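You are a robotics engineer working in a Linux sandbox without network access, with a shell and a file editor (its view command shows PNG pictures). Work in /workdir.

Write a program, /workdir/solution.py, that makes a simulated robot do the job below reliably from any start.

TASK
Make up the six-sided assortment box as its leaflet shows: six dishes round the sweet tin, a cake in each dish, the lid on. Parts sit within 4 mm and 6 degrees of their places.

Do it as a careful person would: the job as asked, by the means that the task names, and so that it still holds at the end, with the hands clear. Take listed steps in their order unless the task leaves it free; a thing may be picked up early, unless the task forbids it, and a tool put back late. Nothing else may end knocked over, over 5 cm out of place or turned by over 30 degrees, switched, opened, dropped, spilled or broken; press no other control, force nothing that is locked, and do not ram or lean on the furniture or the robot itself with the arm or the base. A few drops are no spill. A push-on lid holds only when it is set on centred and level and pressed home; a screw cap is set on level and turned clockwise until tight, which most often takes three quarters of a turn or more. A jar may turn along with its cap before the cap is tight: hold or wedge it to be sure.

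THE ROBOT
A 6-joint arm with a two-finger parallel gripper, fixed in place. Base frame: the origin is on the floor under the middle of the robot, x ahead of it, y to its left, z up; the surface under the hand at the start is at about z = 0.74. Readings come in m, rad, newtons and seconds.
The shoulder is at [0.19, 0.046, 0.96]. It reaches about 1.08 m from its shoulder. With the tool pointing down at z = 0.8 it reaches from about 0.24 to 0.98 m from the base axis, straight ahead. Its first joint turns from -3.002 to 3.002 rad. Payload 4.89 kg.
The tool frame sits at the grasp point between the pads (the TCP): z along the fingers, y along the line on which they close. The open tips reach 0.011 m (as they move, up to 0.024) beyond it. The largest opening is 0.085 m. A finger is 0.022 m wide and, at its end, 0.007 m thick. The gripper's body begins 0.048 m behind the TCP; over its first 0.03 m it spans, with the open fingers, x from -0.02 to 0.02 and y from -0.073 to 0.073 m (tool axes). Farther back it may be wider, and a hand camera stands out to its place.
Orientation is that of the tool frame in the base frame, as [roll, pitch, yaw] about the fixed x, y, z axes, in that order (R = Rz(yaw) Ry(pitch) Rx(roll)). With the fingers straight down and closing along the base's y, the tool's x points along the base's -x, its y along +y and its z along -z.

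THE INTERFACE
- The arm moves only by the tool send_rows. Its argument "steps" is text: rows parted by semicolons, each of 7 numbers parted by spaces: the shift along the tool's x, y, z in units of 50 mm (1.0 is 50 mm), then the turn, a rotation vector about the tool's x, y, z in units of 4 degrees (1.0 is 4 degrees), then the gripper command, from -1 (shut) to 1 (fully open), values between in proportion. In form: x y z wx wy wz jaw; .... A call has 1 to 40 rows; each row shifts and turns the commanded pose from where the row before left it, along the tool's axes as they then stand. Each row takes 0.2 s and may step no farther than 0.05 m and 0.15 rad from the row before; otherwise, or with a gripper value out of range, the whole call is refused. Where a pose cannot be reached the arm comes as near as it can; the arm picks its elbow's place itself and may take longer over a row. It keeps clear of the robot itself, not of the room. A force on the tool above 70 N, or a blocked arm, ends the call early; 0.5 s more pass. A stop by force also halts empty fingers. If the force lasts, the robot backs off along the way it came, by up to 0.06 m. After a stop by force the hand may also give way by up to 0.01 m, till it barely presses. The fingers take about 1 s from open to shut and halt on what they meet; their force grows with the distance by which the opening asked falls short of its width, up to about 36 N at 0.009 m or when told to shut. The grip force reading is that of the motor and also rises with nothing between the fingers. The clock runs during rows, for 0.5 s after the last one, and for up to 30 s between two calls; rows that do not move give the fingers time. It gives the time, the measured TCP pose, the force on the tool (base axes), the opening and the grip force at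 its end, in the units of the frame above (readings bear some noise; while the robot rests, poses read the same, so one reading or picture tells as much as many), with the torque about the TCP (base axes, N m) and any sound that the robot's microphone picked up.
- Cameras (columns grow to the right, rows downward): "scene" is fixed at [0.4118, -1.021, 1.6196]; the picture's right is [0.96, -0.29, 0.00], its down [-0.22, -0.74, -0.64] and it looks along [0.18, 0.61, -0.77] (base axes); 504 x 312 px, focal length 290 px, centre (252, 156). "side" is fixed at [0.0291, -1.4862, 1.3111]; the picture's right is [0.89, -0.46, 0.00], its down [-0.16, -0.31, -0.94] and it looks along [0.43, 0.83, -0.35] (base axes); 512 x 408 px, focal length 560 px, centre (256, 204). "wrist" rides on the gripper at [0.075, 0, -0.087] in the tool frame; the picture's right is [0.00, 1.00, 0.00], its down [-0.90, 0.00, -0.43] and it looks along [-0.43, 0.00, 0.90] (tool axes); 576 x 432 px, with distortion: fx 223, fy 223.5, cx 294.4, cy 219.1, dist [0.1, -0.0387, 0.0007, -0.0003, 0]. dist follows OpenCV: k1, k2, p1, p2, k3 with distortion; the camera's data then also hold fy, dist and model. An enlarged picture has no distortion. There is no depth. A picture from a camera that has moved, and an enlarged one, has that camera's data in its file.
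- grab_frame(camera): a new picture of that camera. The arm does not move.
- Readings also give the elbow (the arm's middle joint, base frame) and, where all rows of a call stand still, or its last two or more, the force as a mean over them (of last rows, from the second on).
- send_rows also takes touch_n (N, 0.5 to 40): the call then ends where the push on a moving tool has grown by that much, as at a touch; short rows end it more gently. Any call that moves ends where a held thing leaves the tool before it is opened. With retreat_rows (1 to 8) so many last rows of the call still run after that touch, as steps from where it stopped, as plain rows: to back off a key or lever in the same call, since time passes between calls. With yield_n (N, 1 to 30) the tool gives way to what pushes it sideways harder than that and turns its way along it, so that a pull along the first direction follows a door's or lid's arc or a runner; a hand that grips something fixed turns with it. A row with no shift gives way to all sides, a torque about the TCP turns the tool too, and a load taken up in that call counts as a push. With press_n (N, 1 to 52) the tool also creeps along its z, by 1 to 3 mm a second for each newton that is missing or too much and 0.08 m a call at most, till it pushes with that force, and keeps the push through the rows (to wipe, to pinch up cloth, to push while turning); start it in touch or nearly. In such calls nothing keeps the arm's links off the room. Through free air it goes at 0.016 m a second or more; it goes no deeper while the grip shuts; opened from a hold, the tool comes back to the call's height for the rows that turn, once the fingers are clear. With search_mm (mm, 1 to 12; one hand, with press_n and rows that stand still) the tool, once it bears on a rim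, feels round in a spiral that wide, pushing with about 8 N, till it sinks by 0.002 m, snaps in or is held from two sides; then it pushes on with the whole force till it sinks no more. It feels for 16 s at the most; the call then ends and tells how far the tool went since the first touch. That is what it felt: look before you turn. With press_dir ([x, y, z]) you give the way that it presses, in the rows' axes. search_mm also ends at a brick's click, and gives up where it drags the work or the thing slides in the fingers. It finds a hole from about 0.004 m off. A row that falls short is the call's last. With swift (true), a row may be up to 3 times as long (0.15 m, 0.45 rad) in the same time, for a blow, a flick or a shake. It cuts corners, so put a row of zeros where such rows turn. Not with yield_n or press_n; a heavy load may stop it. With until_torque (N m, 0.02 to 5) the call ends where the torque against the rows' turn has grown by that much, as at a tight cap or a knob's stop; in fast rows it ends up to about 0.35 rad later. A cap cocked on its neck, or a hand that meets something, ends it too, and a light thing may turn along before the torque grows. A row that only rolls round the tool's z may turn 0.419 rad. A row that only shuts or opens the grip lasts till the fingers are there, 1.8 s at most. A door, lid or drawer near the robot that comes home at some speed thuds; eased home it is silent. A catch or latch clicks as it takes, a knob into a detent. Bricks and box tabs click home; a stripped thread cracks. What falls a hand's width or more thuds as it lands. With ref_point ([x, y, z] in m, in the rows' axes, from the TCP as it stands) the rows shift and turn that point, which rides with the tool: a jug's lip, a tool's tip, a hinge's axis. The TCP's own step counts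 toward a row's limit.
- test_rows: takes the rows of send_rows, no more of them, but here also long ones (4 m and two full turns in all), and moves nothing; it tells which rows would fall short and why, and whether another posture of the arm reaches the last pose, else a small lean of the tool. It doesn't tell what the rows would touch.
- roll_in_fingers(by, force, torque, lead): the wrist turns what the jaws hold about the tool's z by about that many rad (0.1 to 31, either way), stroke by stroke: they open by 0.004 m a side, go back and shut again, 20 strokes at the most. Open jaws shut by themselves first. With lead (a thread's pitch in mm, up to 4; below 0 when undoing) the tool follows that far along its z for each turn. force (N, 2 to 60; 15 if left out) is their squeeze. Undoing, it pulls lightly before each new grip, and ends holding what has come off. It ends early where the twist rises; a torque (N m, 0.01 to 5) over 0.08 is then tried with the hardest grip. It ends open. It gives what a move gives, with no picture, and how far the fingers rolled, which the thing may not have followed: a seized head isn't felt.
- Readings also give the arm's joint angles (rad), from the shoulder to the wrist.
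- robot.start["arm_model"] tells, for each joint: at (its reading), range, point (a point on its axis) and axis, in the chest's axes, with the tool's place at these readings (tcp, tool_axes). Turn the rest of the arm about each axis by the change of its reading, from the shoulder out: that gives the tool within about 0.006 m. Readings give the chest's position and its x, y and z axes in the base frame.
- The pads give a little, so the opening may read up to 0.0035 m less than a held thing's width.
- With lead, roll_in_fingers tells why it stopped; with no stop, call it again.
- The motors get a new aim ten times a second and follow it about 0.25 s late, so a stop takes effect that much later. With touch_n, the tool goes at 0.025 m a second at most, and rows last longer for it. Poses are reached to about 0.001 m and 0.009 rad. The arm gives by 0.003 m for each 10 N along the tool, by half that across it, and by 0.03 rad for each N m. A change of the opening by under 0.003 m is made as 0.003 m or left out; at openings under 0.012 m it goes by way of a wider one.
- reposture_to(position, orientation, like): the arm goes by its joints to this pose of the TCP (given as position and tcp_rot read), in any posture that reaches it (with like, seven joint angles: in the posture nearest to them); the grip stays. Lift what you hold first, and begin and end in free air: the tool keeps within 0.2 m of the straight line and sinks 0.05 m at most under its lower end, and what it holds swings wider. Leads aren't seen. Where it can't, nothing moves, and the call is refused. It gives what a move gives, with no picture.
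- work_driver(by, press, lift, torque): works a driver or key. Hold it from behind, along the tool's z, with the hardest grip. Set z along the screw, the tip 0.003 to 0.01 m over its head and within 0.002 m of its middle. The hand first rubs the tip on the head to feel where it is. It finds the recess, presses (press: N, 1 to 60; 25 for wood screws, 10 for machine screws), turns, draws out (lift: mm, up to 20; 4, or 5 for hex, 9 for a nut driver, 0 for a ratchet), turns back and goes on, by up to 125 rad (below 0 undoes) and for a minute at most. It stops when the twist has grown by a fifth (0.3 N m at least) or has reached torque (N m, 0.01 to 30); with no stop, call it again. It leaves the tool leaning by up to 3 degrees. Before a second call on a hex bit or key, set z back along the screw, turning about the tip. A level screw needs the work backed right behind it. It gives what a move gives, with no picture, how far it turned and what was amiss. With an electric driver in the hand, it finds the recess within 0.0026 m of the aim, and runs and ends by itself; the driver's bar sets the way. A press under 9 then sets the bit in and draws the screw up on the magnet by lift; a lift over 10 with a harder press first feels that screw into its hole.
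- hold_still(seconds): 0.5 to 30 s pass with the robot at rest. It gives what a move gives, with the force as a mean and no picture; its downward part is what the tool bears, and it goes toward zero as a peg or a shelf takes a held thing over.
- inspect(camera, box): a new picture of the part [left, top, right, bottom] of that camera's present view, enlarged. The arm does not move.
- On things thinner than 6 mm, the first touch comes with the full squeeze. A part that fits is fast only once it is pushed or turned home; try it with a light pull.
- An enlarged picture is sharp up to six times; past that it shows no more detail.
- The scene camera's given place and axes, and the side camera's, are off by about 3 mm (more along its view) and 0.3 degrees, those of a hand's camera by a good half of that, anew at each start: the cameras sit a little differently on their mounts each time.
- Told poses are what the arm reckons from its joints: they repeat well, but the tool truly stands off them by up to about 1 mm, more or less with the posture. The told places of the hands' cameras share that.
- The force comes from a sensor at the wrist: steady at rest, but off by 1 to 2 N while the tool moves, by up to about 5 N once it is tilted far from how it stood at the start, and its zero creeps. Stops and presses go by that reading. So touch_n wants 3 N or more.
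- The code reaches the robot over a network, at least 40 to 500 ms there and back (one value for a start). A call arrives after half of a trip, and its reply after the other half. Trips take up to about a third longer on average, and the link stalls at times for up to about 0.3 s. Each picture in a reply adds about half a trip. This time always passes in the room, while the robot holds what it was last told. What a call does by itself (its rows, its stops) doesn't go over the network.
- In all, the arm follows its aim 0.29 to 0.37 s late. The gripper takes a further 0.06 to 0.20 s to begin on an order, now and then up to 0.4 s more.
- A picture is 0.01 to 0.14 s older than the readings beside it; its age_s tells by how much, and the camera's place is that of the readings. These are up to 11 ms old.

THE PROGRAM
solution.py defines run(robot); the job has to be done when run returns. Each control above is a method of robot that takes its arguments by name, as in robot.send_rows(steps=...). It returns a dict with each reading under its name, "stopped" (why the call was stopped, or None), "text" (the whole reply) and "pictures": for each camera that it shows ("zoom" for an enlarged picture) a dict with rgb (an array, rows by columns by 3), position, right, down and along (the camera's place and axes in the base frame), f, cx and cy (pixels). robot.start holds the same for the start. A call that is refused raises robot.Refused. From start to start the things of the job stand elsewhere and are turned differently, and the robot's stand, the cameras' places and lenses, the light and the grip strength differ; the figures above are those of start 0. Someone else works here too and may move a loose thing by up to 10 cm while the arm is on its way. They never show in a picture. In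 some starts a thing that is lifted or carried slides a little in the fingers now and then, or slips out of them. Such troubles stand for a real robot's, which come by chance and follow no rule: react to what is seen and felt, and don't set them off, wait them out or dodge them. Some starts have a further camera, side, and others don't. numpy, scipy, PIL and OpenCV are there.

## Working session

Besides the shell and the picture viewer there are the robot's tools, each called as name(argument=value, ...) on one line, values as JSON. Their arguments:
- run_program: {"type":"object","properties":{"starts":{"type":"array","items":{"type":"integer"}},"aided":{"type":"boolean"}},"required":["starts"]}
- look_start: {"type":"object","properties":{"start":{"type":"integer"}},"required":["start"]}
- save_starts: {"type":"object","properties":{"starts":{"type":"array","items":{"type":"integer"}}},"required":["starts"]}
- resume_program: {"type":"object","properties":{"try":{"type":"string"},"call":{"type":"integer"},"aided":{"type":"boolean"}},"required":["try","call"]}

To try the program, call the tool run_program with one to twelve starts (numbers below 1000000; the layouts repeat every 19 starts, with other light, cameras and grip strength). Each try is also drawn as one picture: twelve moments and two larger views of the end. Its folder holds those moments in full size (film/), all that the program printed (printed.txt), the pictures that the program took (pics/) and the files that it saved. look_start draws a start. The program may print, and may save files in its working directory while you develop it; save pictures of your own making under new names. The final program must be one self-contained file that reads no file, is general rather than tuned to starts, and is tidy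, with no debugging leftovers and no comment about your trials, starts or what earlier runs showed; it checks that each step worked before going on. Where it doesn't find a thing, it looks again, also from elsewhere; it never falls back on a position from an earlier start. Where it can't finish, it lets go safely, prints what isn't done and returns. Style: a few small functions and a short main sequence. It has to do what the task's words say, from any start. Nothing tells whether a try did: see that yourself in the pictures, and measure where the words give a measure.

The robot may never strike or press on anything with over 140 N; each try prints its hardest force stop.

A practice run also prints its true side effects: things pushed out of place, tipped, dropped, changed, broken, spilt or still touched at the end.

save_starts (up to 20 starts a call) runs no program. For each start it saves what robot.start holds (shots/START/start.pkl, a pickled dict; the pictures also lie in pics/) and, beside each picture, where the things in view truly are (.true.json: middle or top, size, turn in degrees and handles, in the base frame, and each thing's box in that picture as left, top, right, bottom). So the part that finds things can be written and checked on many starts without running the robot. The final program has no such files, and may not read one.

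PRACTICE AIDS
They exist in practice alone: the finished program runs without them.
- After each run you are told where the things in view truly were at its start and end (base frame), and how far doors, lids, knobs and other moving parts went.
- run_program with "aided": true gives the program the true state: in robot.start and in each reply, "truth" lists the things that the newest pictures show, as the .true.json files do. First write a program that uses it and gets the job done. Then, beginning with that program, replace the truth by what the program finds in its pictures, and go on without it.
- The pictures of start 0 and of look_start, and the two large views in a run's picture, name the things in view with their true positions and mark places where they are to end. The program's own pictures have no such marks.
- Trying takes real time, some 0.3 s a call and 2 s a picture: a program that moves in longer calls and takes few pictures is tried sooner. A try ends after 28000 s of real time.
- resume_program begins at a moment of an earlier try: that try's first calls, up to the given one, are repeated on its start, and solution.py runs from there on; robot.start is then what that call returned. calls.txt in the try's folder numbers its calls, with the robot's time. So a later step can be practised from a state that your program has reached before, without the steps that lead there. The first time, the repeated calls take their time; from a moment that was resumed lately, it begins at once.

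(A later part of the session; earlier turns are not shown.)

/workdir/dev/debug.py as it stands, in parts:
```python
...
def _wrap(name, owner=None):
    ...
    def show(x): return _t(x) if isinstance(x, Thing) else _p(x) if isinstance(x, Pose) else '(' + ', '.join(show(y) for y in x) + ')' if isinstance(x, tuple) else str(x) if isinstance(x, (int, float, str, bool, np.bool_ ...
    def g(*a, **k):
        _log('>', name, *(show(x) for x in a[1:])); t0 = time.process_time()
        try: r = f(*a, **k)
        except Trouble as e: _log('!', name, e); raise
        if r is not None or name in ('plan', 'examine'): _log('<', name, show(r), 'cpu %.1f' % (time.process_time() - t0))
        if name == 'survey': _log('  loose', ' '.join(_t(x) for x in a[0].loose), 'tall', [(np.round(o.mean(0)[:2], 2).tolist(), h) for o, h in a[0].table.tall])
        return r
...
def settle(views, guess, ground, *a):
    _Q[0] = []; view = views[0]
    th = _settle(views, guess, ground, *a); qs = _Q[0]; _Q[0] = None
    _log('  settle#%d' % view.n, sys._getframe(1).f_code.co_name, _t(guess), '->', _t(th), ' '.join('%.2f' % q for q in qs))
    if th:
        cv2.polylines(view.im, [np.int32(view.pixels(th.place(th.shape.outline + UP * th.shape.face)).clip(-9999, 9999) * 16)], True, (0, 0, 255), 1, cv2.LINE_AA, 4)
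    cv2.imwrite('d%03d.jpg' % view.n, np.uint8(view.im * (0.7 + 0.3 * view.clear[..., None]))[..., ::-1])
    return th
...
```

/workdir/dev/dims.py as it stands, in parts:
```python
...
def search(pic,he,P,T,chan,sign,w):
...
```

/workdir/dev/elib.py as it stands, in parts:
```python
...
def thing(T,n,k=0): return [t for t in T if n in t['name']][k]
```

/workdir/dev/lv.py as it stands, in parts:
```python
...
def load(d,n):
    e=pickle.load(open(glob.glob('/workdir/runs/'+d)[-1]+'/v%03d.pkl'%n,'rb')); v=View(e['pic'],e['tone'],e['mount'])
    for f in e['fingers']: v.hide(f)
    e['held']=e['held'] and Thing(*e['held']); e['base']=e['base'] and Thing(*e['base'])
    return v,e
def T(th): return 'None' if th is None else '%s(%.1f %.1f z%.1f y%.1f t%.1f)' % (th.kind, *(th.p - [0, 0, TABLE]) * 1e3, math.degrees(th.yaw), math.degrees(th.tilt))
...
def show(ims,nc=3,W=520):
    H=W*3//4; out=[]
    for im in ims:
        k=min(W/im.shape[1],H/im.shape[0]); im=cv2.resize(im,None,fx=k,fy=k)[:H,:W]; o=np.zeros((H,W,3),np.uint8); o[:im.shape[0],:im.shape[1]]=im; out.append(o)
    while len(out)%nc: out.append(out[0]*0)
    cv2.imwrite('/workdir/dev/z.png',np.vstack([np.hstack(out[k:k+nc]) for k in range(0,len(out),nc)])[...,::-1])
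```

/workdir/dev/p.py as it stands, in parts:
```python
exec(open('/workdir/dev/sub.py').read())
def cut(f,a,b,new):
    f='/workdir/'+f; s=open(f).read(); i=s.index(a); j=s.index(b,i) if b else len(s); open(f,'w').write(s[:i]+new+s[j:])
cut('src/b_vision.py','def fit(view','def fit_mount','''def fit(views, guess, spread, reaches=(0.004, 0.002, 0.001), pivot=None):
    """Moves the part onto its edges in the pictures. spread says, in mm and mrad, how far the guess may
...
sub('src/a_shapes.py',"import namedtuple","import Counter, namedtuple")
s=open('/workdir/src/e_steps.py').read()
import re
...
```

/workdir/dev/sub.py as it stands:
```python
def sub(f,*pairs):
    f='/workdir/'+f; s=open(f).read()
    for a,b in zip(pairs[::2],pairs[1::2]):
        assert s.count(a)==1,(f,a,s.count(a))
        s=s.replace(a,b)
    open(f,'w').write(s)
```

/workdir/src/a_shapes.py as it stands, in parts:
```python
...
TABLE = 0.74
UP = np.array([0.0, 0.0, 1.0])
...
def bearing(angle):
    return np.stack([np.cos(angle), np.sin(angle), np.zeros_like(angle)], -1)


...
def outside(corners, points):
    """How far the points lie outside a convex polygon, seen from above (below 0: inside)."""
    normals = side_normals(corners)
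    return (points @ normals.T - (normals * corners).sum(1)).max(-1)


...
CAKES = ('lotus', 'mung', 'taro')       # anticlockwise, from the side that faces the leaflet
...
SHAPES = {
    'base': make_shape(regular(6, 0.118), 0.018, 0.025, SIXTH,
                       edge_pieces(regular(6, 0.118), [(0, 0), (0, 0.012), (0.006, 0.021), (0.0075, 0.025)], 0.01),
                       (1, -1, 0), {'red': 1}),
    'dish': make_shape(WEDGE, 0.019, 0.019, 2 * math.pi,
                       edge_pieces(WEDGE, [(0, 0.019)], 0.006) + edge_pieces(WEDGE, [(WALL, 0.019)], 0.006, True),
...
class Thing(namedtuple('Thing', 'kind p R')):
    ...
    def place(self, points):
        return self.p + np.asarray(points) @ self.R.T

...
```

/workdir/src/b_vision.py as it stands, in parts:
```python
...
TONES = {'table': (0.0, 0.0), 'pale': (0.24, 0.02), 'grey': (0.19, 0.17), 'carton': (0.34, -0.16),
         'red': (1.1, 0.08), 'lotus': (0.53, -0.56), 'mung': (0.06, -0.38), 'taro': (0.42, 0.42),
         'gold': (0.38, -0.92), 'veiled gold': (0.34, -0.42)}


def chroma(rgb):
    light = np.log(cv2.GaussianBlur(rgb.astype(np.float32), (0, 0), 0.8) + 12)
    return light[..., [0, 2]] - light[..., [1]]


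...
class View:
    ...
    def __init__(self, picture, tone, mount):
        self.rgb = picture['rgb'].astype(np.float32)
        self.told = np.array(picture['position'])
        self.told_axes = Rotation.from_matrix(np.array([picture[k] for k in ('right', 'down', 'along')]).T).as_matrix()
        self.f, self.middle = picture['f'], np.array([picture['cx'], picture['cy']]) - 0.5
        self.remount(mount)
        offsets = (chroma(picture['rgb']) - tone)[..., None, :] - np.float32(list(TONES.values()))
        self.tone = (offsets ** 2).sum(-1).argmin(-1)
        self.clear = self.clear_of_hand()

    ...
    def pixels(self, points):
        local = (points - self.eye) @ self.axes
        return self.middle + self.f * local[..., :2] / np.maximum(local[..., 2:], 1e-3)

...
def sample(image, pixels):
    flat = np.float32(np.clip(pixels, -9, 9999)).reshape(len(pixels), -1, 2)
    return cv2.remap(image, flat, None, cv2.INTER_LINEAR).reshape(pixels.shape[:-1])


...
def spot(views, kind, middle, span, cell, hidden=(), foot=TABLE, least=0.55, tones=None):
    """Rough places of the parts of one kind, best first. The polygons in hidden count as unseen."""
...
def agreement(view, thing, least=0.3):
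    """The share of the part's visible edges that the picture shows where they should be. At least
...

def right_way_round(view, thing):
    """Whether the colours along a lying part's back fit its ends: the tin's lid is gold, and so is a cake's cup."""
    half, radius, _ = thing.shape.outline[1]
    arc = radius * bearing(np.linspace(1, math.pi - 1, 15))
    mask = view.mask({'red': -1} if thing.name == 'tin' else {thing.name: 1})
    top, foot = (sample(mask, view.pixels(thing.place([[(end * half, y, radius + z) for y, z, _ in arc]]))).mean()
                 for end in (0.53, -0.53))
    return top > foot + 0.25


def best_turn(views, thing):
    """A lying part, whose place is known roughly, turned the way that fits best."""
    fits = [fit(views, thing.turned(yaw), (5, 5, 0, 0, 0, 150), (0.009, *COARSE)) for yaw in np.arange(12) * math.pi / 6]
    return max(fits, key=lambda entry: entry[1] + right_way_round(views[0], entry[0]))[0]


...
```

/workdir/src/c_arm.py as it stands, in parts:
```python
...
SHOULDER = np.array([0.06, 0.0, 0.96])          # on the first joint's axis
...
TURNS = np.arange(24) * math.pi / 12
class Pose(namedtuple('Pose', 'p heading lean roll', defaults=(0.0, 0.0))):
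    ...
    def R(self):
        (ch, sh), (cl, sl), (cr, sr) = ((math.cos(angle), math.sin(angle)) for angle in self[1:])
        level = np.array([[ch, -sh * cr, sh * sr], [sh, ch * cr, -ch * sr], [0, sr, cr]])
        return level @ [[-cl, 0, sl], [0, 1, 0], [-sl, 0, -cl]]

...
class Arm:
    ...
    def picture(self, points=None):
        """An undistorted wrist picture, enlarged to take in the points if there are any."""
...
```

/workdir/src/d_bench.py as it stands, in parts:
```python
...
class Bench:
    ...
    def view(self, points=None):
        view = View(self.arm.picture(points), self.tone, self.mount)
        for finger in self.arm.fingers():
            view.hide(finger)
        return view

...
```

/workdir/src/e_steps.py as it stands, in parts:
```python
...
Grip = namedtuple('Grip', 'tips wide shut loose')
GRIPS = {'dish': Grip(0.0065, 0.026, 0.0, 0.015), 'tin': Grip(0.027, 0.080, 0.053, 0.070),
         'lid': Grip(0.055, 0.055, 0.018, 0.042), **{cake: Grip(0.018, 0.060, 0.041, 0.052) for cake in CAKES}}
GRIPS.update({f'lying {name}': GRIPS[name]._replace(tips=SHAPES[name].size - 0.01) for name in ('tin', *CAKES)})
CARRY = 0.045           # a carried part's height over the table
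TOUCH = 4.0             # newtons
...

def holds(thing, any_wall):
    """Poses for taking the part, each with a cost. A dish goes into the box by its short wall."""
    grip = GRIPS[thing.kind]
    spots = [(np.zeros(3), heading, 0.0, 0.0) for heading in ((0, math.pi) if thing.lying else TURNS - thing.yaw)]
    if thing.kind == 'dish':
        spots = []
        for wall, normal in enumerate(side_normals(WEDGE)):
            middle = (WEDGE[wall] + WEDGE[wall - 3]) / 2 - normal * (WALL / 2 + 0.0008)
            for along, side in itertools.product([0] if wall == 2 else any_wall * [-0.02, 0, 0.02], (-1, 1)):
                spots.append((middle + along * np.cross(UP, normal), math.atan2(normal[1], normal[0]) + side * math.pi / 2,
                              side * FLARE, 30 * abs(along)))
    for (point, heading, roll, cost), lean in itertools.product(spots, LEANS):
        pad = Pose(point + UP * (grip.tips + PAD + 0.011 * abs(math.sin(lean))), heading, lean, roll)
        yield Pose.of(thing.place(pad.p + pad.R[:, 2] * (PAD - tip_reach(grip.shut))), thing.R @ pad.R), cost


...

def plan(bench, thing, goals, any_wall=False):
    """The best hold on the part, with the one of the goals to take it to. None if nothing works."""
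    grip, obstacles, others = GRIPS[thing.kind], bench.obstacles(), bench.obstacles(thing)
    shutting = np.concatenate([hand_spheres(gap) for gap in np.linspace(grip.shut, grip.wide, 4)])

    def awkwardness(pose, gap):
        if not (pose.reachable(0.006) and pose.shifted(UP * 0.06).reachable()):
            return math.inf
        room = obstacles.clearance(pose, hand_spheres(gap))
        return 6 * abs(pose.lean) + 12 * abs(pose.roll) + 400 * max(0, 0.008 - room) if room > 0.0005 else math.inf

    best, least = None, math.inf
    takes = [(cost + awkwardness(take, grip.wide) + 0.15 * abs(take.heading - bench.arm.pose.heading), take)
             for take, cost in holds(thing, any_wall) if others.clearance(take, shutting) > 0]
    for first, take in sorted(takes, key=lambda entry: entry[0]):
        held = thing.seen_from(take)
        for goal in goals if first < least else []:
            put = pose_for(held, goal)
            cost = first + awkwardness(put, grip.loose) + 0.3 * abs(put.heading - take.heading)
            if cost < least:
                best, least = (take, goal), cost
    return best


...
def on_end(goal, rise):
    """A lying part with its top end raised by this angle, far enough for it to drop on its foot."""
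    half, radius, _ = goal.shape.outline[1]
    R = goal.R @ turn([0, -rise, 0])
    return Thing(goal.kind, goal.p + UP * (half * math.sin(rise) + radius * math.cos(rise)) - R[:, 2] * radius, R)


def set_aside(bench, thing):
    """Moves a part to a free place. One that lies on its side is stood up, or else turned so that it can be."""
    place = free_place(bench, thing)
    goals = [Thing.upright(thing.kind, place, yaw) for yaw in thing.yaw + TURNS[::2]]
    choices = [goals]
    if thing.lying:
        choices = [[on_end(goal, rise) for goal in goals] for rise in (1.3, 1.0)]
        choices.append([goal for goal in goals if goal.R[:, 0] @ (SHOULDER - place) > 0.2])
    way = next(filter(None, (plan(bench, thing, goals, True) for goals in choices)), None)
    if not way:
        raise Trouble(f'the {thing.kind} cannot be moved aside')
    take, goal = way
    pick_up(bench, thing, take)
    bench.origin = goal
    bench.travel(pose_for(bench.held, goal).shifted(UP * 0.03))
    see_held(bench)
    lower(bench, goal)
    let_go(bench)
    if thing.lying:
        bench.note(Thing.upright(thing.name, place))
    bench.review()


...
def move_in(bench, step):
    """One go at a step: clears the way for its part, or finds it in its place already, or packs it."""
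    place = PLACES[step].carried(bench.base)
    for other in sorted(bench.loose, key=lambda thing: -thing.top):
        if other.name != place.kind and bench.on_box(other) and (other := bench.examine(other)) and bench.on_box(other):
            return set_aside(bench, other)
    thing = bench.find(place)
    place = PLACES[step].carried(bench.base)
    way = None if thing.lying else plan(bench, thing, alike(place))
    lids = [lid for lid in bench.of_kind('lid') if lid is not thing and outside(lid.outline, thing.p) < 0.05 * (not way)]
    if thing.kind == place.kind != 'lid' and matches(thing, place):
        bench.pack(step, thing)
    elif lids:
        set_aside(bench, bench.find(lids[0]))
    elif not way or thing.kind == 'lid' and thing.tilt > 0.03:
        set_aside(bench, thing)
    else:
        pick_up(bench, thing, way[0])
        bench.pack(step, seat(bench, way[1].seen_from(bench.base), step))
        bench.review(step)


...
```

run_program(starts=[22,26,30,36], aided=true)

```text
start 22: the program ran to its end; ended at 2113 s after 1163 calls; force stops 0; side effects: none; picture: runs/028_start22/film.png
truly, at the start (base frame, m): assortment box base middle [0.827, -0.025, 0.752], turned -87.0 degrees; wedge dish middle [0.527, 0.121, 0.749], turned 26.0 degrees; wedge dish middle [0.54, 0.262, 0.749], turned 179.0 degrees; wedge dish middle [0.695, 0.196, 0.749], turned 150.0 degrees; wedge dish middle [0.68, 0.395, 0.749], turned -30.0 degrees; wedge dish middle [0.855, 0.226, 0.749], turned -115.0 degrees; wedge dish middle [1.013, 0.332, 0.749], turned -101.0 degrees; lotus cake middle [0.654, 0.007, 0.761], turned 173.0 degrees; mung bean cake middle [0.624, -0.33, 0.761], turned 88.0 degrees; taro cake middle [0.632, -0.172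, 0.761], turned -90.0 degrees; lotus cake middle [0.589, -0.461, 0.755], turned 4.0 degrees; mung bean cake middle [0.522, -0.092, 0.755], turned -39.0 degrees; taro cake middle [0.504, -0.18, 0.755], turned -103.0 degrees; round sweet tin middle [0.524, -0.331, 0.762], turned 42.0 degrees; assortment box lid middle [0.83, -0.285, 0.778], turned -60.0 degrees; cake board middle [0.632, -0.21, 0.743], turned -90.0 degrees
truly, at the end (base frame, m): assortment box base middle [0.829, -0.024, 0.752], turned -88.0 degrees; wedge dish middle [0.793, 0.035, 0.754], turned 32.0 degrees; wedge dish middle [0.759, -0.026, 0.754], turned 92.0 degrees; wedge dish middle [0.862, 0.037, 0.754], turned -28.0 degrees; wedge dish middle [0.797, -0.086, 0.754], turned 152.0 degrees; wedge dish middle [0.899, -0.022, 0.754], turned -88.0 degrees; wedge dish middle [0.868, -0.083, 0.754], turned -148.0 degrees; lotus cake middle [0.904, -0.021, 0.764], turned -148.0 degrees; mung bean cake middle [0.624, -0.33, 0.761], turned 88.0 degrees; taro cake middle [0.79, 0.039, 0.764], turned -88.0 degrees; lotus cake middle [0.747, -0.012, 0.77], turned -135.0 degrees; mung bean cake middle [0.866, 0.043, 0.764], turned -28.0 degrees; taro cake middle [0.504, -0.18, 0.755], turned -103.0 degrees; round sweet tin middle [0.83, -0.025, 0.767], turned 43.0 degrees; assortment box lid middle [0.83, -0.285, 0.778], turned -60.0 degrees
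Part 6: the move was stopped: stopped in row 4: the held thing left the tool; the commanded pose is now the measured one.
Part 11: tipped on purpose.
Part 11: the lying lotus cannot be moved aside.
Part 11: the lying lotus cannot be moved aside.
Part 10: the lying lotus cannot be moved aside.
Part 11: the lying lotus cannot be moved aside.
Part 9: the lying lotus cannot be moved aside.
Part 10: the lying lotus cannot be moved aside.
Part 9: no lotus was found.
Part 11: no lotus was found.
Part 11: no lotus was found.
Part 11: no lotus was found.
Part 11: no lotus was found.
Part 11: no lotus was found.
Part 11: no lotus was found.
Part 11: no lotus was found.
Part 11: no lotus was found.
Part 11: no lotus was found.
Not done: the taro could not be put in its place. Still to pack: taro, lotus, mung, taro, lid
t 2112 views 489 packed 9
err d0.4/0 d0.8/0 d1.2/0 d0.4/0 d0.9/0 d1.9/0 t1.4/0 l0.4/0 m2.0/0 t1.0/0 l16.2/13 m151.5/0 t149.1/0 l261.0/28

start 26: the program ran to its end; ended at 2245 s after 1362 calls; force stops 0; side effects: none; picture: runs/028_start26/film.png
truly, at the start (base frame, m): assortment box base middle [0.691, 0.38, 0.752], turned -48.0 degrees; wedge dish middle [0.345, 0.393, 0.749], turned -11.0 degrees; wedge dish middle [0.247, 0.514, 0.749], turned -111.0 degrees; wedge dish middle [0.465, 0.499, 0.749], turned 127.0 degrees; wedge dish middle [0.365, 0.663, 0.749], turned -54.0 degrees; wedge dish middle [0.575, 0.614, 0.749], turned -46.0 degrees; wedge dish middle [0.58, 0.83, 0.749], turned -42.0 degrees; lotus cake middle [0.492, 0.341, 0.755], turned -146.0 degrees; mung bean cake middle [0.614, 0.075, 0.755], turned 118.0 degrees; taro cake middle [0.441, 0.217, 0.755], turned -163.0 degrees; lotus cake middle [0.728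, 0.095, 0.761], turned -45.0 degrees; mung bean cake middle [0.603, 0.225, 0.761], turned -140.0 degrees; taro cake middle [0.801, -0.114, 0.755], turned -161.0 degrees; round sweet tin middle [0.722, -0.063, 0.762], turned -159.0 degrees; assortment box lid middle [0.895, 0.208, 0.778], turned -15.0 degrees; flat sweet carton middle [0.262, 0.785, 0.785], turned 45.0 degrees
truly, at the end (base frame, m): assortment box base middle [0.691, 0.381, 0.752], turned -48.0 degrees; wedge dish middle [0.625, 0.403, 0.754], turned 72.0 degrees; wedge dish middle [0.704, 0.312, 0.754], turned -168.0 degrees; wedge dish middle [0.677, 0.449, 0.754], turned 12.0 degrees; wedge dish middle [0.638, 0.335, 0.754], turned 132.0 degrees; wedge dish middle [0.743, 0.427, 0.754], turned -48.0 degrees; wedge dish middle [0.758, 0.359, 0.754], turned -108.0 degrees; lotus cake middle [0.748, 0.431, 0.764], turned -107.0 degrees; mung bean cake middle [0.614, 0.075, 0.755], turned 118.0 degrees; taro cake middle [0.449, 0.275, 0.755], turned -164.0 degrees; lotus cake middle [0.728, 0.105, 0.767], turned 4.0 degrees; mung bean cake middle [0.675, 0.454, 0.764], turned -170.0 degrees; taro cake middle [0.62, 0.404, 0.764], turned -168.0 degrees; round sweet tin middle [0.69, 0.38, 0.767], turned -147.0 degrees; assortment box lid middle [0.895, 0.208, 0.778], turned -15.0 degrees; cake board middle [0.702, 0.121, 0.743], turned -45.0 degrees
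Part 4: the move was stopped: stopped in row 5: the held thing left the tool; the commanded pose is now the measured one.
Part 8: the lotus is not in the fingers.
Part 9: tipped on purpose.
Part 9: the lying mung is not in the fingers.
Part 10: the taro no longer lies where it was.
Part 11: tipped on purpose.
Part 11: no lotus was found.
Part 10: no lotus was found.
Part 10: no lotus was found.
Part 10: no lotus was found.
Part 10: no lotus was found.
Part 10: no lotus was found.
Part 10: no lotus was found.
Part 10: no lotus was found.
Part 10: no lotus was found.
Part 10: no lotus was found.
Part 10: no lotus was found.
Part 10: no lotus was found.
Not done: the taro could not be put in its place. Still to pack: taro, lotus, mung, taro, lid
t 2245 views 593 packed 9
err d0.8/0 d0.7/0 d0.7/0 d1.3/0 d1.6/0 d0.6/0 t1.4/0 l1.3/1 m0.5/2 t0.4/0 l150.8/1 m149.7/2 t149.6/0 l267.5/27

start 30: the program ran to its end; ended at 3086 s after 1741 calls; force stops 0; side effects: none; picture: runs/028_start30/film.png
truly, at the start (base frame, m): assortment box base middle [0.767, -0.408, 0.752], turned -85.0 degrees; wedge dish middle [0.569, -0.175, 0.749], turned -171.0 degrees; wedge dish middle [0.595, -0.018, 0.749], turned 97.0 degrees; wedge dish middle [0.72, -0.17, 0.749], turned 84.0 degrees; wedge dish middle [0.736, 0.0, 0.749], turned -100.0 degrees; wedge dish middle [0.825, -0.171, 0.749], turned -83.0 degrees; wedge dish middle [0.98, -0.042, 0.749], turned 165.0 degrees; lotus cake middle [0.489, -0.479, 0.755], turned 57.0 degrees; mung bean cake middle [0.479, -0.402, 0.755], turned 89.0 degrees; taro cake middle [0.591, -0.3, 0.755], turned 35.0 degrees; lotus cake middle [0.395, -0.604, 0.755], turned -60.0 degrees; mung bean cake middle [0.471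, -0.336, 0.755], turned 80.0 degrees; taro cake middle [0.556, -0.599, 0.761], turned 39.0 degrees; round sweet tin middle [0.698, -0.699, 0.762], turned -114.0 degrees; assortment box lid middle [0.78, -0.685, 0.778], turned -60.0 degrees; cake board middle [0.582, -0.61, 0.743], turned -90.0 degrees
truly, at the end (base frame, m): assortment box base middle [0.766, -0.408, 0.752], turned -84.0 degrees; wedge dish middle [0.725, -0.352, 0.754], turned 36.0 degrees; wedge dish middle [0.697, -0.415, 0.754], turned 96.0 degrees; wedge dish middle [0.795, -0.344, 0.754], turned -24.0 degrees; wedge dish middle [0.736, -0.471, 0.754], turned 156.0 degrees; wedge dish middle [0.836, -0.401, 0.754], turned -84.0 degrees; wedge dish middle [0.807, -0.465, 0.754], turned -144.0 degrees; lotus cake middle [0.494, -0.474, 0.761], turned -32.0 degrees; mung bean cake middle [0.484, -0.41, 0.761], turned 31.0 degrees; taro cake middle [0.721, -0.347, 0.764], turned -144.0 degrees; lotus cake middle [0.84, -0.4, 0.764], turned -84.0 degrees; mung bean cake middle [0.797, -0.339, 0.764], turned 94.0 degrees; taro cake middle [0.556, -0.599, 0.761], turned 39.0 degrees; round sweet tin middle [0.766, -0.407, 0.767], turned -108.0 degrees; assortment box lid middle [0.662, -0.112, 0.778], turned -56.0 degrees; cake board middle [0.582, -0.61, 0.743], turned -90.0 degrees
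Part 3: the move was stopped: stopped in row 10: the held thing left the tool; the commanded pose is now the measured one.
Part 6: the move was stopped: stopped in row 5: the held thing left the tool; the commanded pose is now the measured one.
Part 8: tipped on purpose.
Part 9: tipped on purpose.
Part 10: tipped on purpose.
Part 11: no lotus was found.
Part 10: no lotus was found.
Part 10: no lotus was found.
Part 10: no lotus was found.
Part 10: no lotus was found.
Part 9: no lotus was found.
Part 11: no lotus was found.
Part 10: no lotus was found.
Part 11: no lotus was found.
Part 10: no lotus was found.
Part 10: no lotus was found.
Part 10: no lotus was found.
Part 10: no lotus was found.
Part 11: no lotus was found.
Part 10: no lotus was found.
Not done: the taro could not be put in its place. Still to pack: taro, lotus, mung, taro, lid
t 3085 views 762 packed 9
err d0.5/0 d0.5/0 d0.6/0 d0.7/0 d1.8/0 d0.4/0 t1.0/0 l0.6/0 m0.7/2 t1.0/0 l149.4/0 m150.6/2 t150.8/0 l313.7/28

start 36: the program ran to its end; ended at 1075 s after 665 calls; force stops 0; side effects: none; picture: runs/028_start36/film.png
truly, at the start (base frame, m): assortment box base middle [0.757, -0.12, 0.752], turned -94.0 degrees; wedge dish middle [0.545, 0.137, 0.749], turned -10.0 degrees; wedge dish middle [0.465, 0.288, 0.749], turned 133.0 degrees; wedge dish middle [0.697, 0.147, 0.749], turned 104.0 degrees; wedge dish middle [0.687, 0.32, 0.749], turned -180.0 degrees; wedge dish middle [0.843, 0.132, 0.749], turned -93.0 degrees; wedge dish middle [0.881, 0.294, 0.749], turned -155.0 degrees; lotus cake middle [0.575, -0.088, 0.761], turned 95.0 degrees; mung bean cake middle [0.509, -0.175, 0.755], turned -8.0 degrees; taro cake middle [0.582, 0.041, 0.755], turned 44.0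 degrees; lotus cake middle [0.462, -0.245, 0.755], turned 152.0 degrees; mung bean cake middle [0.449, -0.012, 0.755], turned 153.0 degrees; taro cake middle [0.49, -0.355, 0.755], turned 36.0 degrees; round sweet tin middle [0.493, -0.564, 0.762], turned 31.0 degrees; assortment box lid middle [0.78, -0.385, 0.778], turned -60.0 degrees; cake board middle [0.582, -0.31, 0.743], turned -90.0 degrees
truly, at the end (base frame, m): assortment box base middle [0.756, -0.12, 0.752], turned -94.0 degrees; wedge dish middle [0.727, -0.057, 0.754], turned 26.0 degrees; wedge dish middle [0.716, -0.177, 0.754], turned 146.0 degrees; wedge dish middle [0.796, -0.063, 0.754], turned -34.0 degrees; wedge dish middle [0.687, -0.114, 0.754], turned 86.0 degrees; wedge dish middle [0.826, -0.125, 0.754], turned -94.0 degrees; wedge dish middle [0.786, -0.183, 0.754], turned -154.0 degrees; lotus cake middle [0.832, -0.125, 0.764], turned 86.0 degrees; mung bean cake middle [0.799, -0.058, 0.764], turned -35.0 degrees; taro cake middle [0.733, -0.041, 0.77], turned -40.0 degrees; lotus cake middle [0.462, -0.245, 0.755], turned 152.0 degrees; mung bean cake middle [0.449, -0.012, 0.755], turned 153.0 degrees; taro cake middle [0.49, -0.355, 0.755], turned 36.0 degrees; round sweet tin middle [0.757, -0.12, 0.767], turned 27.0 degrees; assortment box lid middle [0.78, -0.385, 0.778], turned -60.0 degrees
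Part 5: the dish no longer lies where it was.
Part 10: tipped on purpose.
Part 10: the lying taro cannot be moved aside.
Part 10: the lying taro cannot be moved aside.
Part 10: the lying taro cannot be moved aside.
Part 10: the lying taro cannot be moved aside.
Part 10: the lying taro cannot be moved aside.
Part 10: the lying taro cannot be moved aside.
Part 10: the lying taro cannot be moved aside.
Part 10: the lying taro cannot be moved aside.
Part 10: the lying taro cannot be moved aside.
Part 10: the lying taro cannot be moved aside.
Part 10: the lying taro cannot be moved aside.
Part 10: the lying taro cannot be moved aside.
Part 10: the lying taro cannot be moved aside.
Not done: the taro could not be put in its place. Still to pack: taro, lotus, mung, taro, lid
t 1074 views 269 packed 9
err d0.2/0 d1.3/0 d1.7/0 d1.4/0 d1.3/0 d0.7/0 t1.0/0 l1.2/0 m1.1/1 t15.2/6 l151.2/0 m150.4/1 t156.7/6 l266.1/26
```

```bash
cd /workdir; for s in 22 26 30 36; do echo == $s; grep -E "TIP|< examine lying|> set_aside|< plan.*lying|< let_go lying|! (set_aside|pick_up)" runs/028_start$s/log.txt | grep -v " lid(" | sed 's/  */ /g' | cut -c1-140 | head -12;  grep -E "settle.*lying" runs/028_start$s/log.txt | sed 's/  */ /g; s/<[a-z]*>//' | cut -c1-150 | head -5; done
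```

```text
== 22
 532.4 TIP lotus(768.6 -38.3 z42.7 y-54.2 t77.3) box
 563.2 < examine lying lotus(748.9 -13.2 z8.0 y136.7 t0.0) cpu 1.9
 563.2 > set_aside lying lotus(748.9 -13.2 z8.0 y136.7 t0.0)
 593.8 ! set_aside the lying lotus cannot be moved aside
 616.1 < examine lying lotus(748.0 -12.5 z8.0 y137.5 t0.0) cpu 1.4
 616.1 > set_aside lying lotus(748.0 -12.5 z8.0 y137.5 t0.0)
 641.5 ! set_aside the lying lotus cannot be moved aside
 662.8 < examine lying lotus(749.2 -13.7 z8.0 y136.8 t0.0) cpu 1.9
 662.8 > set_aside lying lotus(749.2 -13.7 z8.0 y136.8 t0.0)
 688.6 ! set_aside the lying lotus cannot be moved aside
 710.6 < examine lying lotus(749.4 -13.7 z8.0 y137.2 t0.0) cpu 1.9
 710.6 > set_aside lying lotus(749.4 -13.7 z8.0 y137.2 t0.0)
 563.2 settle#103 settled lying lotus(749.0 -13.2 z8.0 y136.8 t0.0) -> lying lotus(748.9 -13.2 z8.0 y136.7 t0.0) 1.00 0.75 0.75 0.97 0.97 0.97 0.91 0.
 563.2 settle#103 settled lying lotus(824.1 -26.4 z8.0 y155.5 t0.0) -> None 0.50 0.44 0.31 0.50 0.44 0.44 0.44 0.41
 563.2 settle#103 settled lying lotus(827.8 -36.1 z8.0 y-128.5 t0.0) -> None 0.62 0.53 0.56 0.59 0.62 0.50 0.51 0.68
 593.8 settle#105 settled lying lotus(748.4 -14.0 z8.0 y130.9 t0.0) -> None 1.00 0.78 0.80 0.93 0.93 0.86 0.58 0.51
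 593.8 settle#105 settled lying lotus(838.2 -24.9 z8.0 y105.5 t0.0) -> None 0.25 0.25 0.31 0.28 0.25 0.28 0.28 0.16
== 26
 180.3 ! pick_up the move was stopped: stopped in row 5: the held thing left the tool; the commanded pose is now the measured one
 363.6 ! pick_up the lotus is not in the fingers
 440.6 TIP mung(614.9 213.1 z27.9 y10.8 t77.3) 
 451.8 < examine lying mung(589.9 237.7 z7.2 y135.8 t3.6) cpu 0.9
 451.8 > set_aside lying mung(589.9 237.7 z7.2 y135.8 t3.6)
 475.4 < plan ([582 246 z43.5 h2.37 l-0.66 r-0.00], lying mung(519.4 189.6 z14.5 y105.8 t74.5)) cpu 0.1
 501.0 ! set_aside the lying mung is not in the fingers
 552.3 ! pick_up the taro no longer lies where it was
 629.6 TIP lotus(729.5 77.2 z27.6 y34.4 t77.3) 
 451.8 settle#92 settled lying mung(588.1 241.3 z0.0 y137.5 t0.0) -> lying mung(589.9 237.7 z7.2 y135.8 t3.6) 1.00 0.75 0.62 1.00 1.00 1.00 1.00 1.00
 475.4 settle#94 settled lying lotus(683.0 388.7 z8.0 y122.8 t0.0) -> None 0.25 0.28 0.25 0.25 0.28 0.41 0.25 0.34
 475.4 settle#94 settled lying lotus(701.0 384.1 z8.0 y9.1 t0.0) -> None 0.44 0.38 0.38 0.47 0.25 0.25 0.19 0.22
 475.4 settle#94 settled lying lotus(693.3 368.6 z8.0 y-58.2 t0.0) -> None 0.38 0.41 0.38 0.28 0.41 0.41 0.34 0.25
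 475.4 settle#94 settled lying mung(589.3 240.1 z8.0 y135.4 t0.0) -> lying mung(589.1 239.8 z7.4 y135.4 t0.5) 1.00 0.83 0.83 1.00 1.00 1.00 0.97 0.38
== 30
 310.4 ! pick_up the move was stopped: stopped in row 5: the held thing left the tool; the commanded pose is now the measured one
 511.4 TIP lotus(482.4 -495.0 z22.7 y18.4 t77.3) 
 627.5 TIP mung(470.1 -386.0 z22.7 y59.4 t77.3) 
 747.4 TIP taro(720.4 -328.5 z42.7 y28.4 t77.3) box
 760.1 < examine lying taro(725.3 -361.0 z8.0 y-89.2 t0.0) cpu 1.6
 760.1 > set_aside lying taro(725.3 -361.0 z8.0 y-89.2 t0.0)
 784.5 < plan ([725 -349 z44.3 h1.58 l-0.84 r0.00], lying taro(600.0 -300.0 z0.0 y120.8 t0.0)) cpu 0.0
 818.4 < let_go lying taro(599.8 -299.7 z-0.3 y120.7 t0.3) cpu 0.0
 829.4 < examine lying taro(599.1 -298.6 z0.0 y118.6 t0.0) cpu 0.7
 829.4 > set_aside lying taro(599.1 -298.6 z0.0 y118.6 t0.0)
 853.4 < plan ([597 -295 z35.8 h-1.07 l0.24 r0.00], lying taro(540.6 -227.6 z14.5 y58.6 t74.5)) cpu 0.0
 888.0 < let_go lying taro(540.5 -227.4 z15.0 y58.8 t74.5) cpu 0.0
 524.0 settle#102 settled lying lotus(496.3 -468.6 z0.0 y150.6 t0.0) -> None 0.56 0.44 0.44 0.62 0.59 0.56 0.53 0.44
 530.0 settle#104 settled lying lotus(496.5 -470.2 z0.0 y151.7 t0.0) -> None 0.50 0.47 0.34 0.59 0.59 0.59 0.56 0.44
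 530.0 settle#104 settled lying lotus(396.4 -600.3 z0.0 y-0.3 t0.0) -> None 0.64 0.54 0.54 0.57 0.48 0.51 0.32 0.32
 554.7 settle#106 settled lying lotus(778.1 -405.9 z8.0 y2.7 t0.0) -> None 0.38 0.41 0.44 0.44 0.44 0.25 0.22 0.19
 554.7 settle#106 settled lying lotus(761.8 -413.1 z8.0 y-127.6 t0.0) -> None 0.40 0.38 0.42 0.44 0.45 0.50 0.53 0.41
== 36
 159.6 > set_aside dish(687.2 319.8 z0.0 y-89.6 t0.0)
 265.1 ! pick_up the dish no longer lies where it was
 516.6 TIP taro(714.8 -67.7 z42.7 y12.7 t77.3) box
 528.1 < examine lying taro(732.5 -42.3 z8.0 y55.1 t0.0) cpu 1.6
 528.1 > set_aside lying taro(732.5 -42.3 z8.0 y55.1 t0.0)
 551.1 ! set_aside the lying taro cannot be moved aside
 572.5 < examine lying taro(732.8 -41.8 z8.0 y53.5 t0.0) cpu 1.8
 572.5 > set_aside lying taro(732.8 -41.8 z8.0 y53.5 t0.0)
 594.7 ! set_aside the lying taro cannot be moved aside
 614.8 < examine lying taro(732.7 -41.5 z8.0 y53.0 t0.0) cpu 1.7
 614.8 > set_aside lying taro(732.7 -41.5 z8.0 y53.0 t0.0)
 637.4 ! set_aside the lying taro cannot be moved aside
 528.1 settle#116 settled lying taro(732.6 -42.3 z8.0 y55.3 t0.0) -> lying taro(732.5 -42.3 z8.0 y55.1 t0.0) 1.00 1.00 1.00
 528.1 settle#116 settled lying taro(747.0 -110.5 z8.0 y120.9 t0.0) -> None 0.44 0.25 0.28 0.34 0.38 0.38 0.34 0.09
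 528.1 settle#116 settled lying taro(773.5 -112.0 z8.0 y56.7 t0.0) -> None 0.58 0.39 0.39 0.39 0.39 0.36 0.14 0.00
 551.1 settle#118 settled lying lotus(724.8 -57.3 z8.0 y54.3 t0.0) -> None 0.69 0.66 0.69 0.59 0.66 0.66 0.44 0.38
 551.1 settle#118 settled lying lotus(763.6 -109.0 z8.0 y47.5 t0.0) -> None 0.31 0.34 0.34 0.38 0.38 0.28 0.31 0.31
```

```bash
cd /workdir && for s in 26 30; do grep -E "settle.*lying (lotus|mung)" runs/028_start$s/log.txt | awk '$1>625' | grep -E "lotus\(7[23]..... 10|mung\(48" | sed 's/  */ /g' | cut -c1-160 | head -4; done; grep -B6 "501.0 ! set_aside" runs/028_start26/log.txt | sed 's/  */ /g' | cut -c1-150; python - <<'EOF'
exec(open('/workdir/dev/lv.py').read())
import re
def first(run,pat,t):
    for l in open('/workdir/runs/%s/log.txt'%run):
        m=re.search(r'settle#(\d+) '+pat,l)
        if m and float(l.split()[0])>t: return int(m[1])
n1=first('028_start26','settled (lying )?lotus',635); n2=first('028_start30','settled (lying )?mung',632); print(n1,n2)
L=[('028_start22',103),('028_start36',116),('028_start30',102),('028_start26',n1),('028_start30',n2),('028_start26',105)]
show([np.uint8(load(*a)[0].rgb) for a in L],3,480)
EOF
```

```text
 492.4 send 10 [581 246 z44.5 h2.37 l-0.66 r-0.00] gap 60/60.5 F0.0 err [0.6 0.1 0.2] [-1.3 4.1 -3.8] f [-0.7 1.3 0.3] {'touch_n': 4.0} 
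 494.3 send 1 [581 246 z44.5 h2.37 l-0.66 r-0.00] gap 41/41.6 F0.2 err [-0.4 0.2 -0.2] [-1.8 -2.3 -4.6] f [-0.6 1.3 -0.3] STOP stopped in row 1: the h
 494.3 text ft_force: [-0.6, 1.3, -0.3] | mean force: [-0.7, 1.26, 0.17] | torque: [-0.14, -0.09, -0.01] | stopped in row 1: the held thing left the t
 495.2 send 1 [581 246 z44.3 h2.37 l-0.67 r-0.00] gap 41/42.1 F1.1 err [0. 0. 0.] [-0. -0. 0.] f [-0.7 1.2 -0.5] 
 497.0 send 5 [581 246 z81.3 h2.37 l-0.66 r-0.00] gap 41/42.1 F0.6 err [-0.5 -0.1 -0.1] [-1.8 -2.3 -4.6] f [-1.3 1.1 -1.1] 
 501.0 send 15 [528 158 z63.6 h1.85 l0.70 r0.00] gap 41/41.6 F0.0 err [ 0.7 0.1 -0.3] [2.5 2.2 4.2] f [1.6 2.2 2.1] 
 501.0 ! set_aside the lying mung is not in the fingers
136 127
```

View /workdir/dev/z.png

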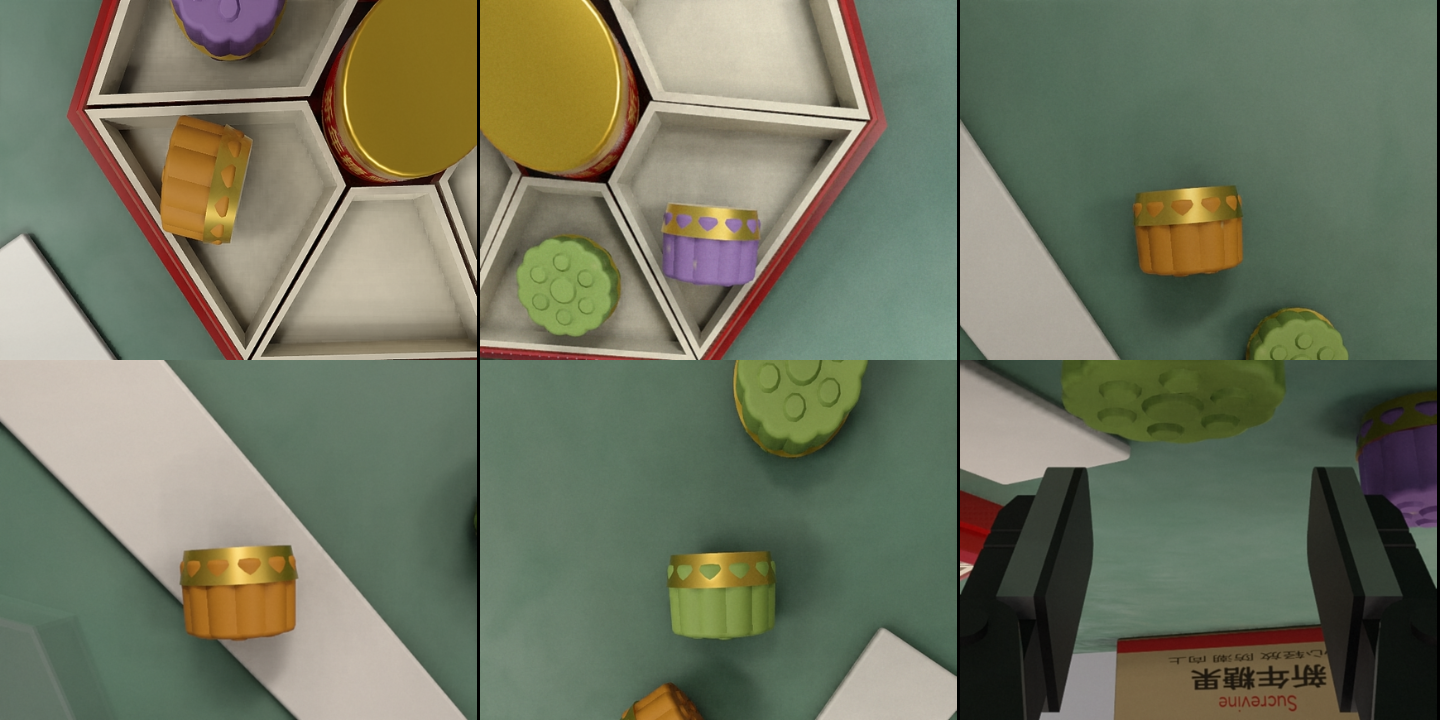

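```bash
cd /workdir && cat > /tmp/e7.py <<'EOF'
exec(open('/workdir/dev/sub.py').read())
s=open('/workdir/src/b_vision.py').read()
a=s.index('def right_way_round'); b=s.index('def best_turn')
s=s[:a]+'''def right_way_round(view, thing):
    """Whether the colours along a lying part's back fit its ends: the tin's lid is gold, and so is a cake's cup."""
    half, radius, _ = thing.shape.outline[1]
    arc = radius * bearing(np.linspace(1, math.pi - 1, 15))
    lines = [[(end * half, y, radius + z) for y, z, _ in arc] for end in (0.53, -0.53)]
    top, foot = sample(view.chroma @ np.float32(TOP_HUES[thing.name]), view.pixels(thing.place(lines))).mean(1)
    return top > foot + 0.07


'''+s[b:]
open('/workdir/src/b_vision.py','w').write(s)
sub('src/b_vision.py',
'''        offsets = (chroma(picture['rgb']) - tone)[..., None, :] - np.float32(list(TONES.values()))
        self.tone = (offsets ** 2).sum(-1).argmin(-1)
''','''        self.chroma = np.float32(chroma(picture['rgb']) - tone)
        self.tone = ((self.chroma[..., None, :] - np.float32(list(TONES.values()))) ** 2).sum(-1).argmin(-1)
''',
"""'veiled gold': (0.34, -0.42)}
""","""'veiled gold': (0.34, -0.42)}
TOP_HUES = {'tin': (-0.5, 0), 'lotus': (1, 0), 'mung': (-1, 0), 'taro': (0, 0.5)}       # from foot to top
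""")
sub('src/e_steps.py',
'''GRIPS.update({f'lying {name}': GRIPS[name]._replace(tips=SHAPES[name].size - 0.01) for name in ('tin', *CAKES)})
''','''GRIPS.update({'lying tin': Grip(0.019, 0.080, 0.053, 0.070),
              **{f'lying {cake}': Grip(0.011, 0.060, 0.040, 0.052) for cake in CAKES}})
''',
'''def holds(thing, any_wall):
    """Poses for taking the part, each with a cost. A dish goes into the box by its short wall."""
    grip = GRIPS[thing.kind]
    spots = [(np.zeros(3), heading, 0.0, 0.0) for heading in ((0, math.pi) if thing.lying else TURNS - thing.yaw)]
''','''def holds(thing, makeshift):
    """Poses for taking the part, each with a cost. Makeshift ones only serve to move it aside: a dish
    goes into the box by its short wall, and a lying part is stood up by a deep hold."""
    grip = GRIPS[thing.kind]
    spots = [(np.zeros(3), heading - thing.yaw, 0.0, 0.0) for heading in TURNS]
    if thing.lying:
        spots = [(UP * z, heading, 0.0, 400 * z) for heading in (0, math.pi) for z in (0, 0.0072)[:1 + makeshift]]
''',
"any_wall * [", "makeshift * [",
"def plan(bench, thing, goals, any_wall=False):", "def plan(bench, thing, goals, makeshift=False):",
"holds(thing, any_wall) if", "holds(thing, makeshift) if",
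'''    choices = [goals]
    if thing.lying:
        choices = [[on_end(goal, rise) for goal in goals] for rise in (1.3, 1.0)]
        choices.append([goal for goal in goals if goal.R[:, 0] @ (SHOULDER - place) > 0.2])
    way = next(filter(None, (plan(bench, thing, goals, True) for goals in choices)), None)
''','''    way = None
    if thing.lying:
        way = (plan(bench, thing, [on_end(goal, 1.3) for goal in goals])
               or plan(bench, thing, [on_end(goal, 1.0) for goal in goals]))
        goals = [goal for goal in goals if goal.R[:, 0] @ (SHOULDER - place) > 0.2]
    way = way or plan(bench, thing, goals, makeshift=True)
''')
EOF
python /tmp/e7.py; sed -i 's/def g(\*a, \*\*k):/def g(*a, **k):/' dev/debug.py; cat > dev/t9.py <<'EOF'
exec(open('/workdir/dev/lv.py').read())
for run,n,kind,mid in (('028_start22',103,'lotus',(.748,-.013)),('028_start22',105,'lotus',(.748,-.013)),('028_start36',116,'taro',(.732,-.042)),('028_start30',102,'lotus',(.494,-.474)),('028_start30',104,'lotus',(.494,-.474)),('028_start26',136,'lotus',(.728,.105)),('028_start30',127,'mung',(.484,-.41)),('028_start26',92,'mung',(.59,.238)),('025_start28',576,'tin',(.774,-.31)),('025_start28',528,'tin',(.774,-.31))):
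    v,e=load(run,n); vs=[v,load(run,n+1)[0]]; gr=TABLE+.008*(outside(e['base'].outline,np.array([*mid,0]))<0)
    for g in spot(vs[:1],'lying '+kind,mid,.05,.002,[],gr,.3)[:1]:
        b=best_turn(vs,g); th=settle(vs,b,gr); t=th or b
        half, radius, _ = t.shape.outline[1]; arc = radius * bearing(np.linspace(1, math.pi - 1, 15))
        top, foot = sample(v.chroma @ np.float32(TOP_HUES[kind]), v.pixels(t.place([[(end * half, y, radius + z) for y, z, _ in arc] for end in (0.53, -0.53)]))).mean(1)
        print(run,n,T(b),'->',T(th),'%.2f %.2f diff %.2f'%(agreement(v,t),agreement(vs[1],t),top-foot))
EOF
OMP_NUM_THREADS=1 python dev/t9.py; grep -E "review taro" runs/028_start26/log.txt | sed 's/  */ /g' | cut -c1-170 | sed -n '3,12p'
```

```text
028_start22 103 lying lotus(748.9 -13.2 z8.0 y136.5 t0.0) -> lying lotus(748.9 -13.2 z8.0 y136.5 t0.0) 1.00 0.50 diff 0.07
028_start22 105 lying lotus(748.9 -13.1 z8.0 y138.7 t0.0) -> lying lotus(748.9 -13.3 z8.0 y137.8 t0.0) 1.00 0.60 diff 0.07
028_start36 116 lying taro(732.5 -42.3 z8.0 y55.0 t0.0) -> lying taro(732.5 -42.3 z8.0 y55.0 t0.0) 1.00 1.00 diff 0.12
028_start30 102 lying lotus(493.9 -474.2 z0.0 y61.1 t0.0) -> None 0.88 0.94 diff 0.08
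028_start30 104 lying lotus(494.0 -474.5 z0.0 y61.4 t0.0) -> lying lotus(494.0 -474.6 z0.0 y63.1 t0.0) 1.00 1.00 diff 0.08
028_start26 136 lying lotus(729.1 104.2 z0.0 y88.7 t0.0) -> lying lotus(728.3 101.6 z5.6 y91.8 t2.7) 1.00 0.94 diff 0.09
028_start30 127 lying mung(484.1 -407.8 z0.0 y-57.0 t0.0) -> lying mung(484.1 -407.8 z0.0 y-56.9 t0.0) 1.00 1.00 diff 0.11
028_start26 92 lying mung(588.1 241.3 z0.0 y137.5 t0.0) -> lying mung(590.0 237.6 z7.3 y135.8 t3.6) 1.00 1.00 diff 0.10
025_start28 576 lying tin(774.2 -309.9 z0.0 y71.4 t0.0) -> lying tin(774.2 -309.9 z0.0 y71.0 t0.0) 0.92 0.78 diff 0.58
025_start28 528 lying tin(774.8 -309.3 z0.0 y70.5 t0.0) -> lying tin(774.8 -309.3 z0.0 y71.1 t0.0) 0.56 0.81 diff 0.32
 654.1 settle#140 review taro(619.8 404.2 z8.0 y41.9 t0.0) -> taro(619.8 407.2 z8.6 y100.9 t7.7) 0.96 0.71 0.71 0.94 0.94 0.92 0.96 0.69
 695.3 settle#152 review taro(620.0 407.5 z8.6 y100.9 t7.7) -> taro(620.1 408.2 z8.4 y100.8 t9.7) 1.00 0.69 0.71 0.92 0.85 0.92 0.92 0.69
 738.4 settle#164 review taro(619.3 404.7 z8.0 y161.9 t0.0) -> taro(616.5 406.5 z8.1 y161.9 t10.1) 0.79 0.69 0.69 0.83 0.81 0.81 0.65 0.65
 780.2 settle#176 review taro(619.6 404.7 z8.0 y161.9 t0.0) -> taro(619.8 406.8 z8.9 y161.9 t6.4) 1.00 0.81 0.79 0.94 0.92 0.96 0.96 0.69
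 785.0 settle#178 review taro(619.8 406.6 z8.9 y161.9 t6.4) -> taro(620.2 404.2 z8.0 y161.9 t0.0) 1.00 0.73 0.73 0.90 0.90 0.90 0.73 0.67
 825.6 settle#190 review taro(620.1 404.6 z8.0 y161.9 t0.0) -> taro(619.0 407.5 z9.0 y161.9 t8.5) 0.88 0.71 0.71 0.90 0.90 0.90 0.98 0.67
 869.2 settle#202 review taro(618.9 407.2 z9.0 y162.0 t8.5) -> taro(616.9 409.7 z8.7 y-139.8 t16.4) 0.92 0.67 0.67 0.88 0.85 0.85 0.65 0.58
 911.1 settle#214 review taro(619.5 404.7 z8.0 y161.9 t0.0) -> taro(620.2 404.5 z8.0 y161.9 t0.0) 1.00 0.79 0.79 0.94 0.96 0.94 0.96 0.73
 915.9 settle#216 review taro(620.1 404.5 z8.0 y161.9 t0.0) -> taro(620.1 404.4 z8.0 y161.9 t0.0) 1.00 0.73 0.73 0.90 0.90 0.90 0.90 0.71
 956.6 settle#228 review taro(620.2 404.5 z8.0 y161.9 t0.0) -> taro(619.8 407.4 z9.1 y-139.1 t8.7) 0.88 0.71 0.73 0.92 0.96 0.94 1.00 0.73
```

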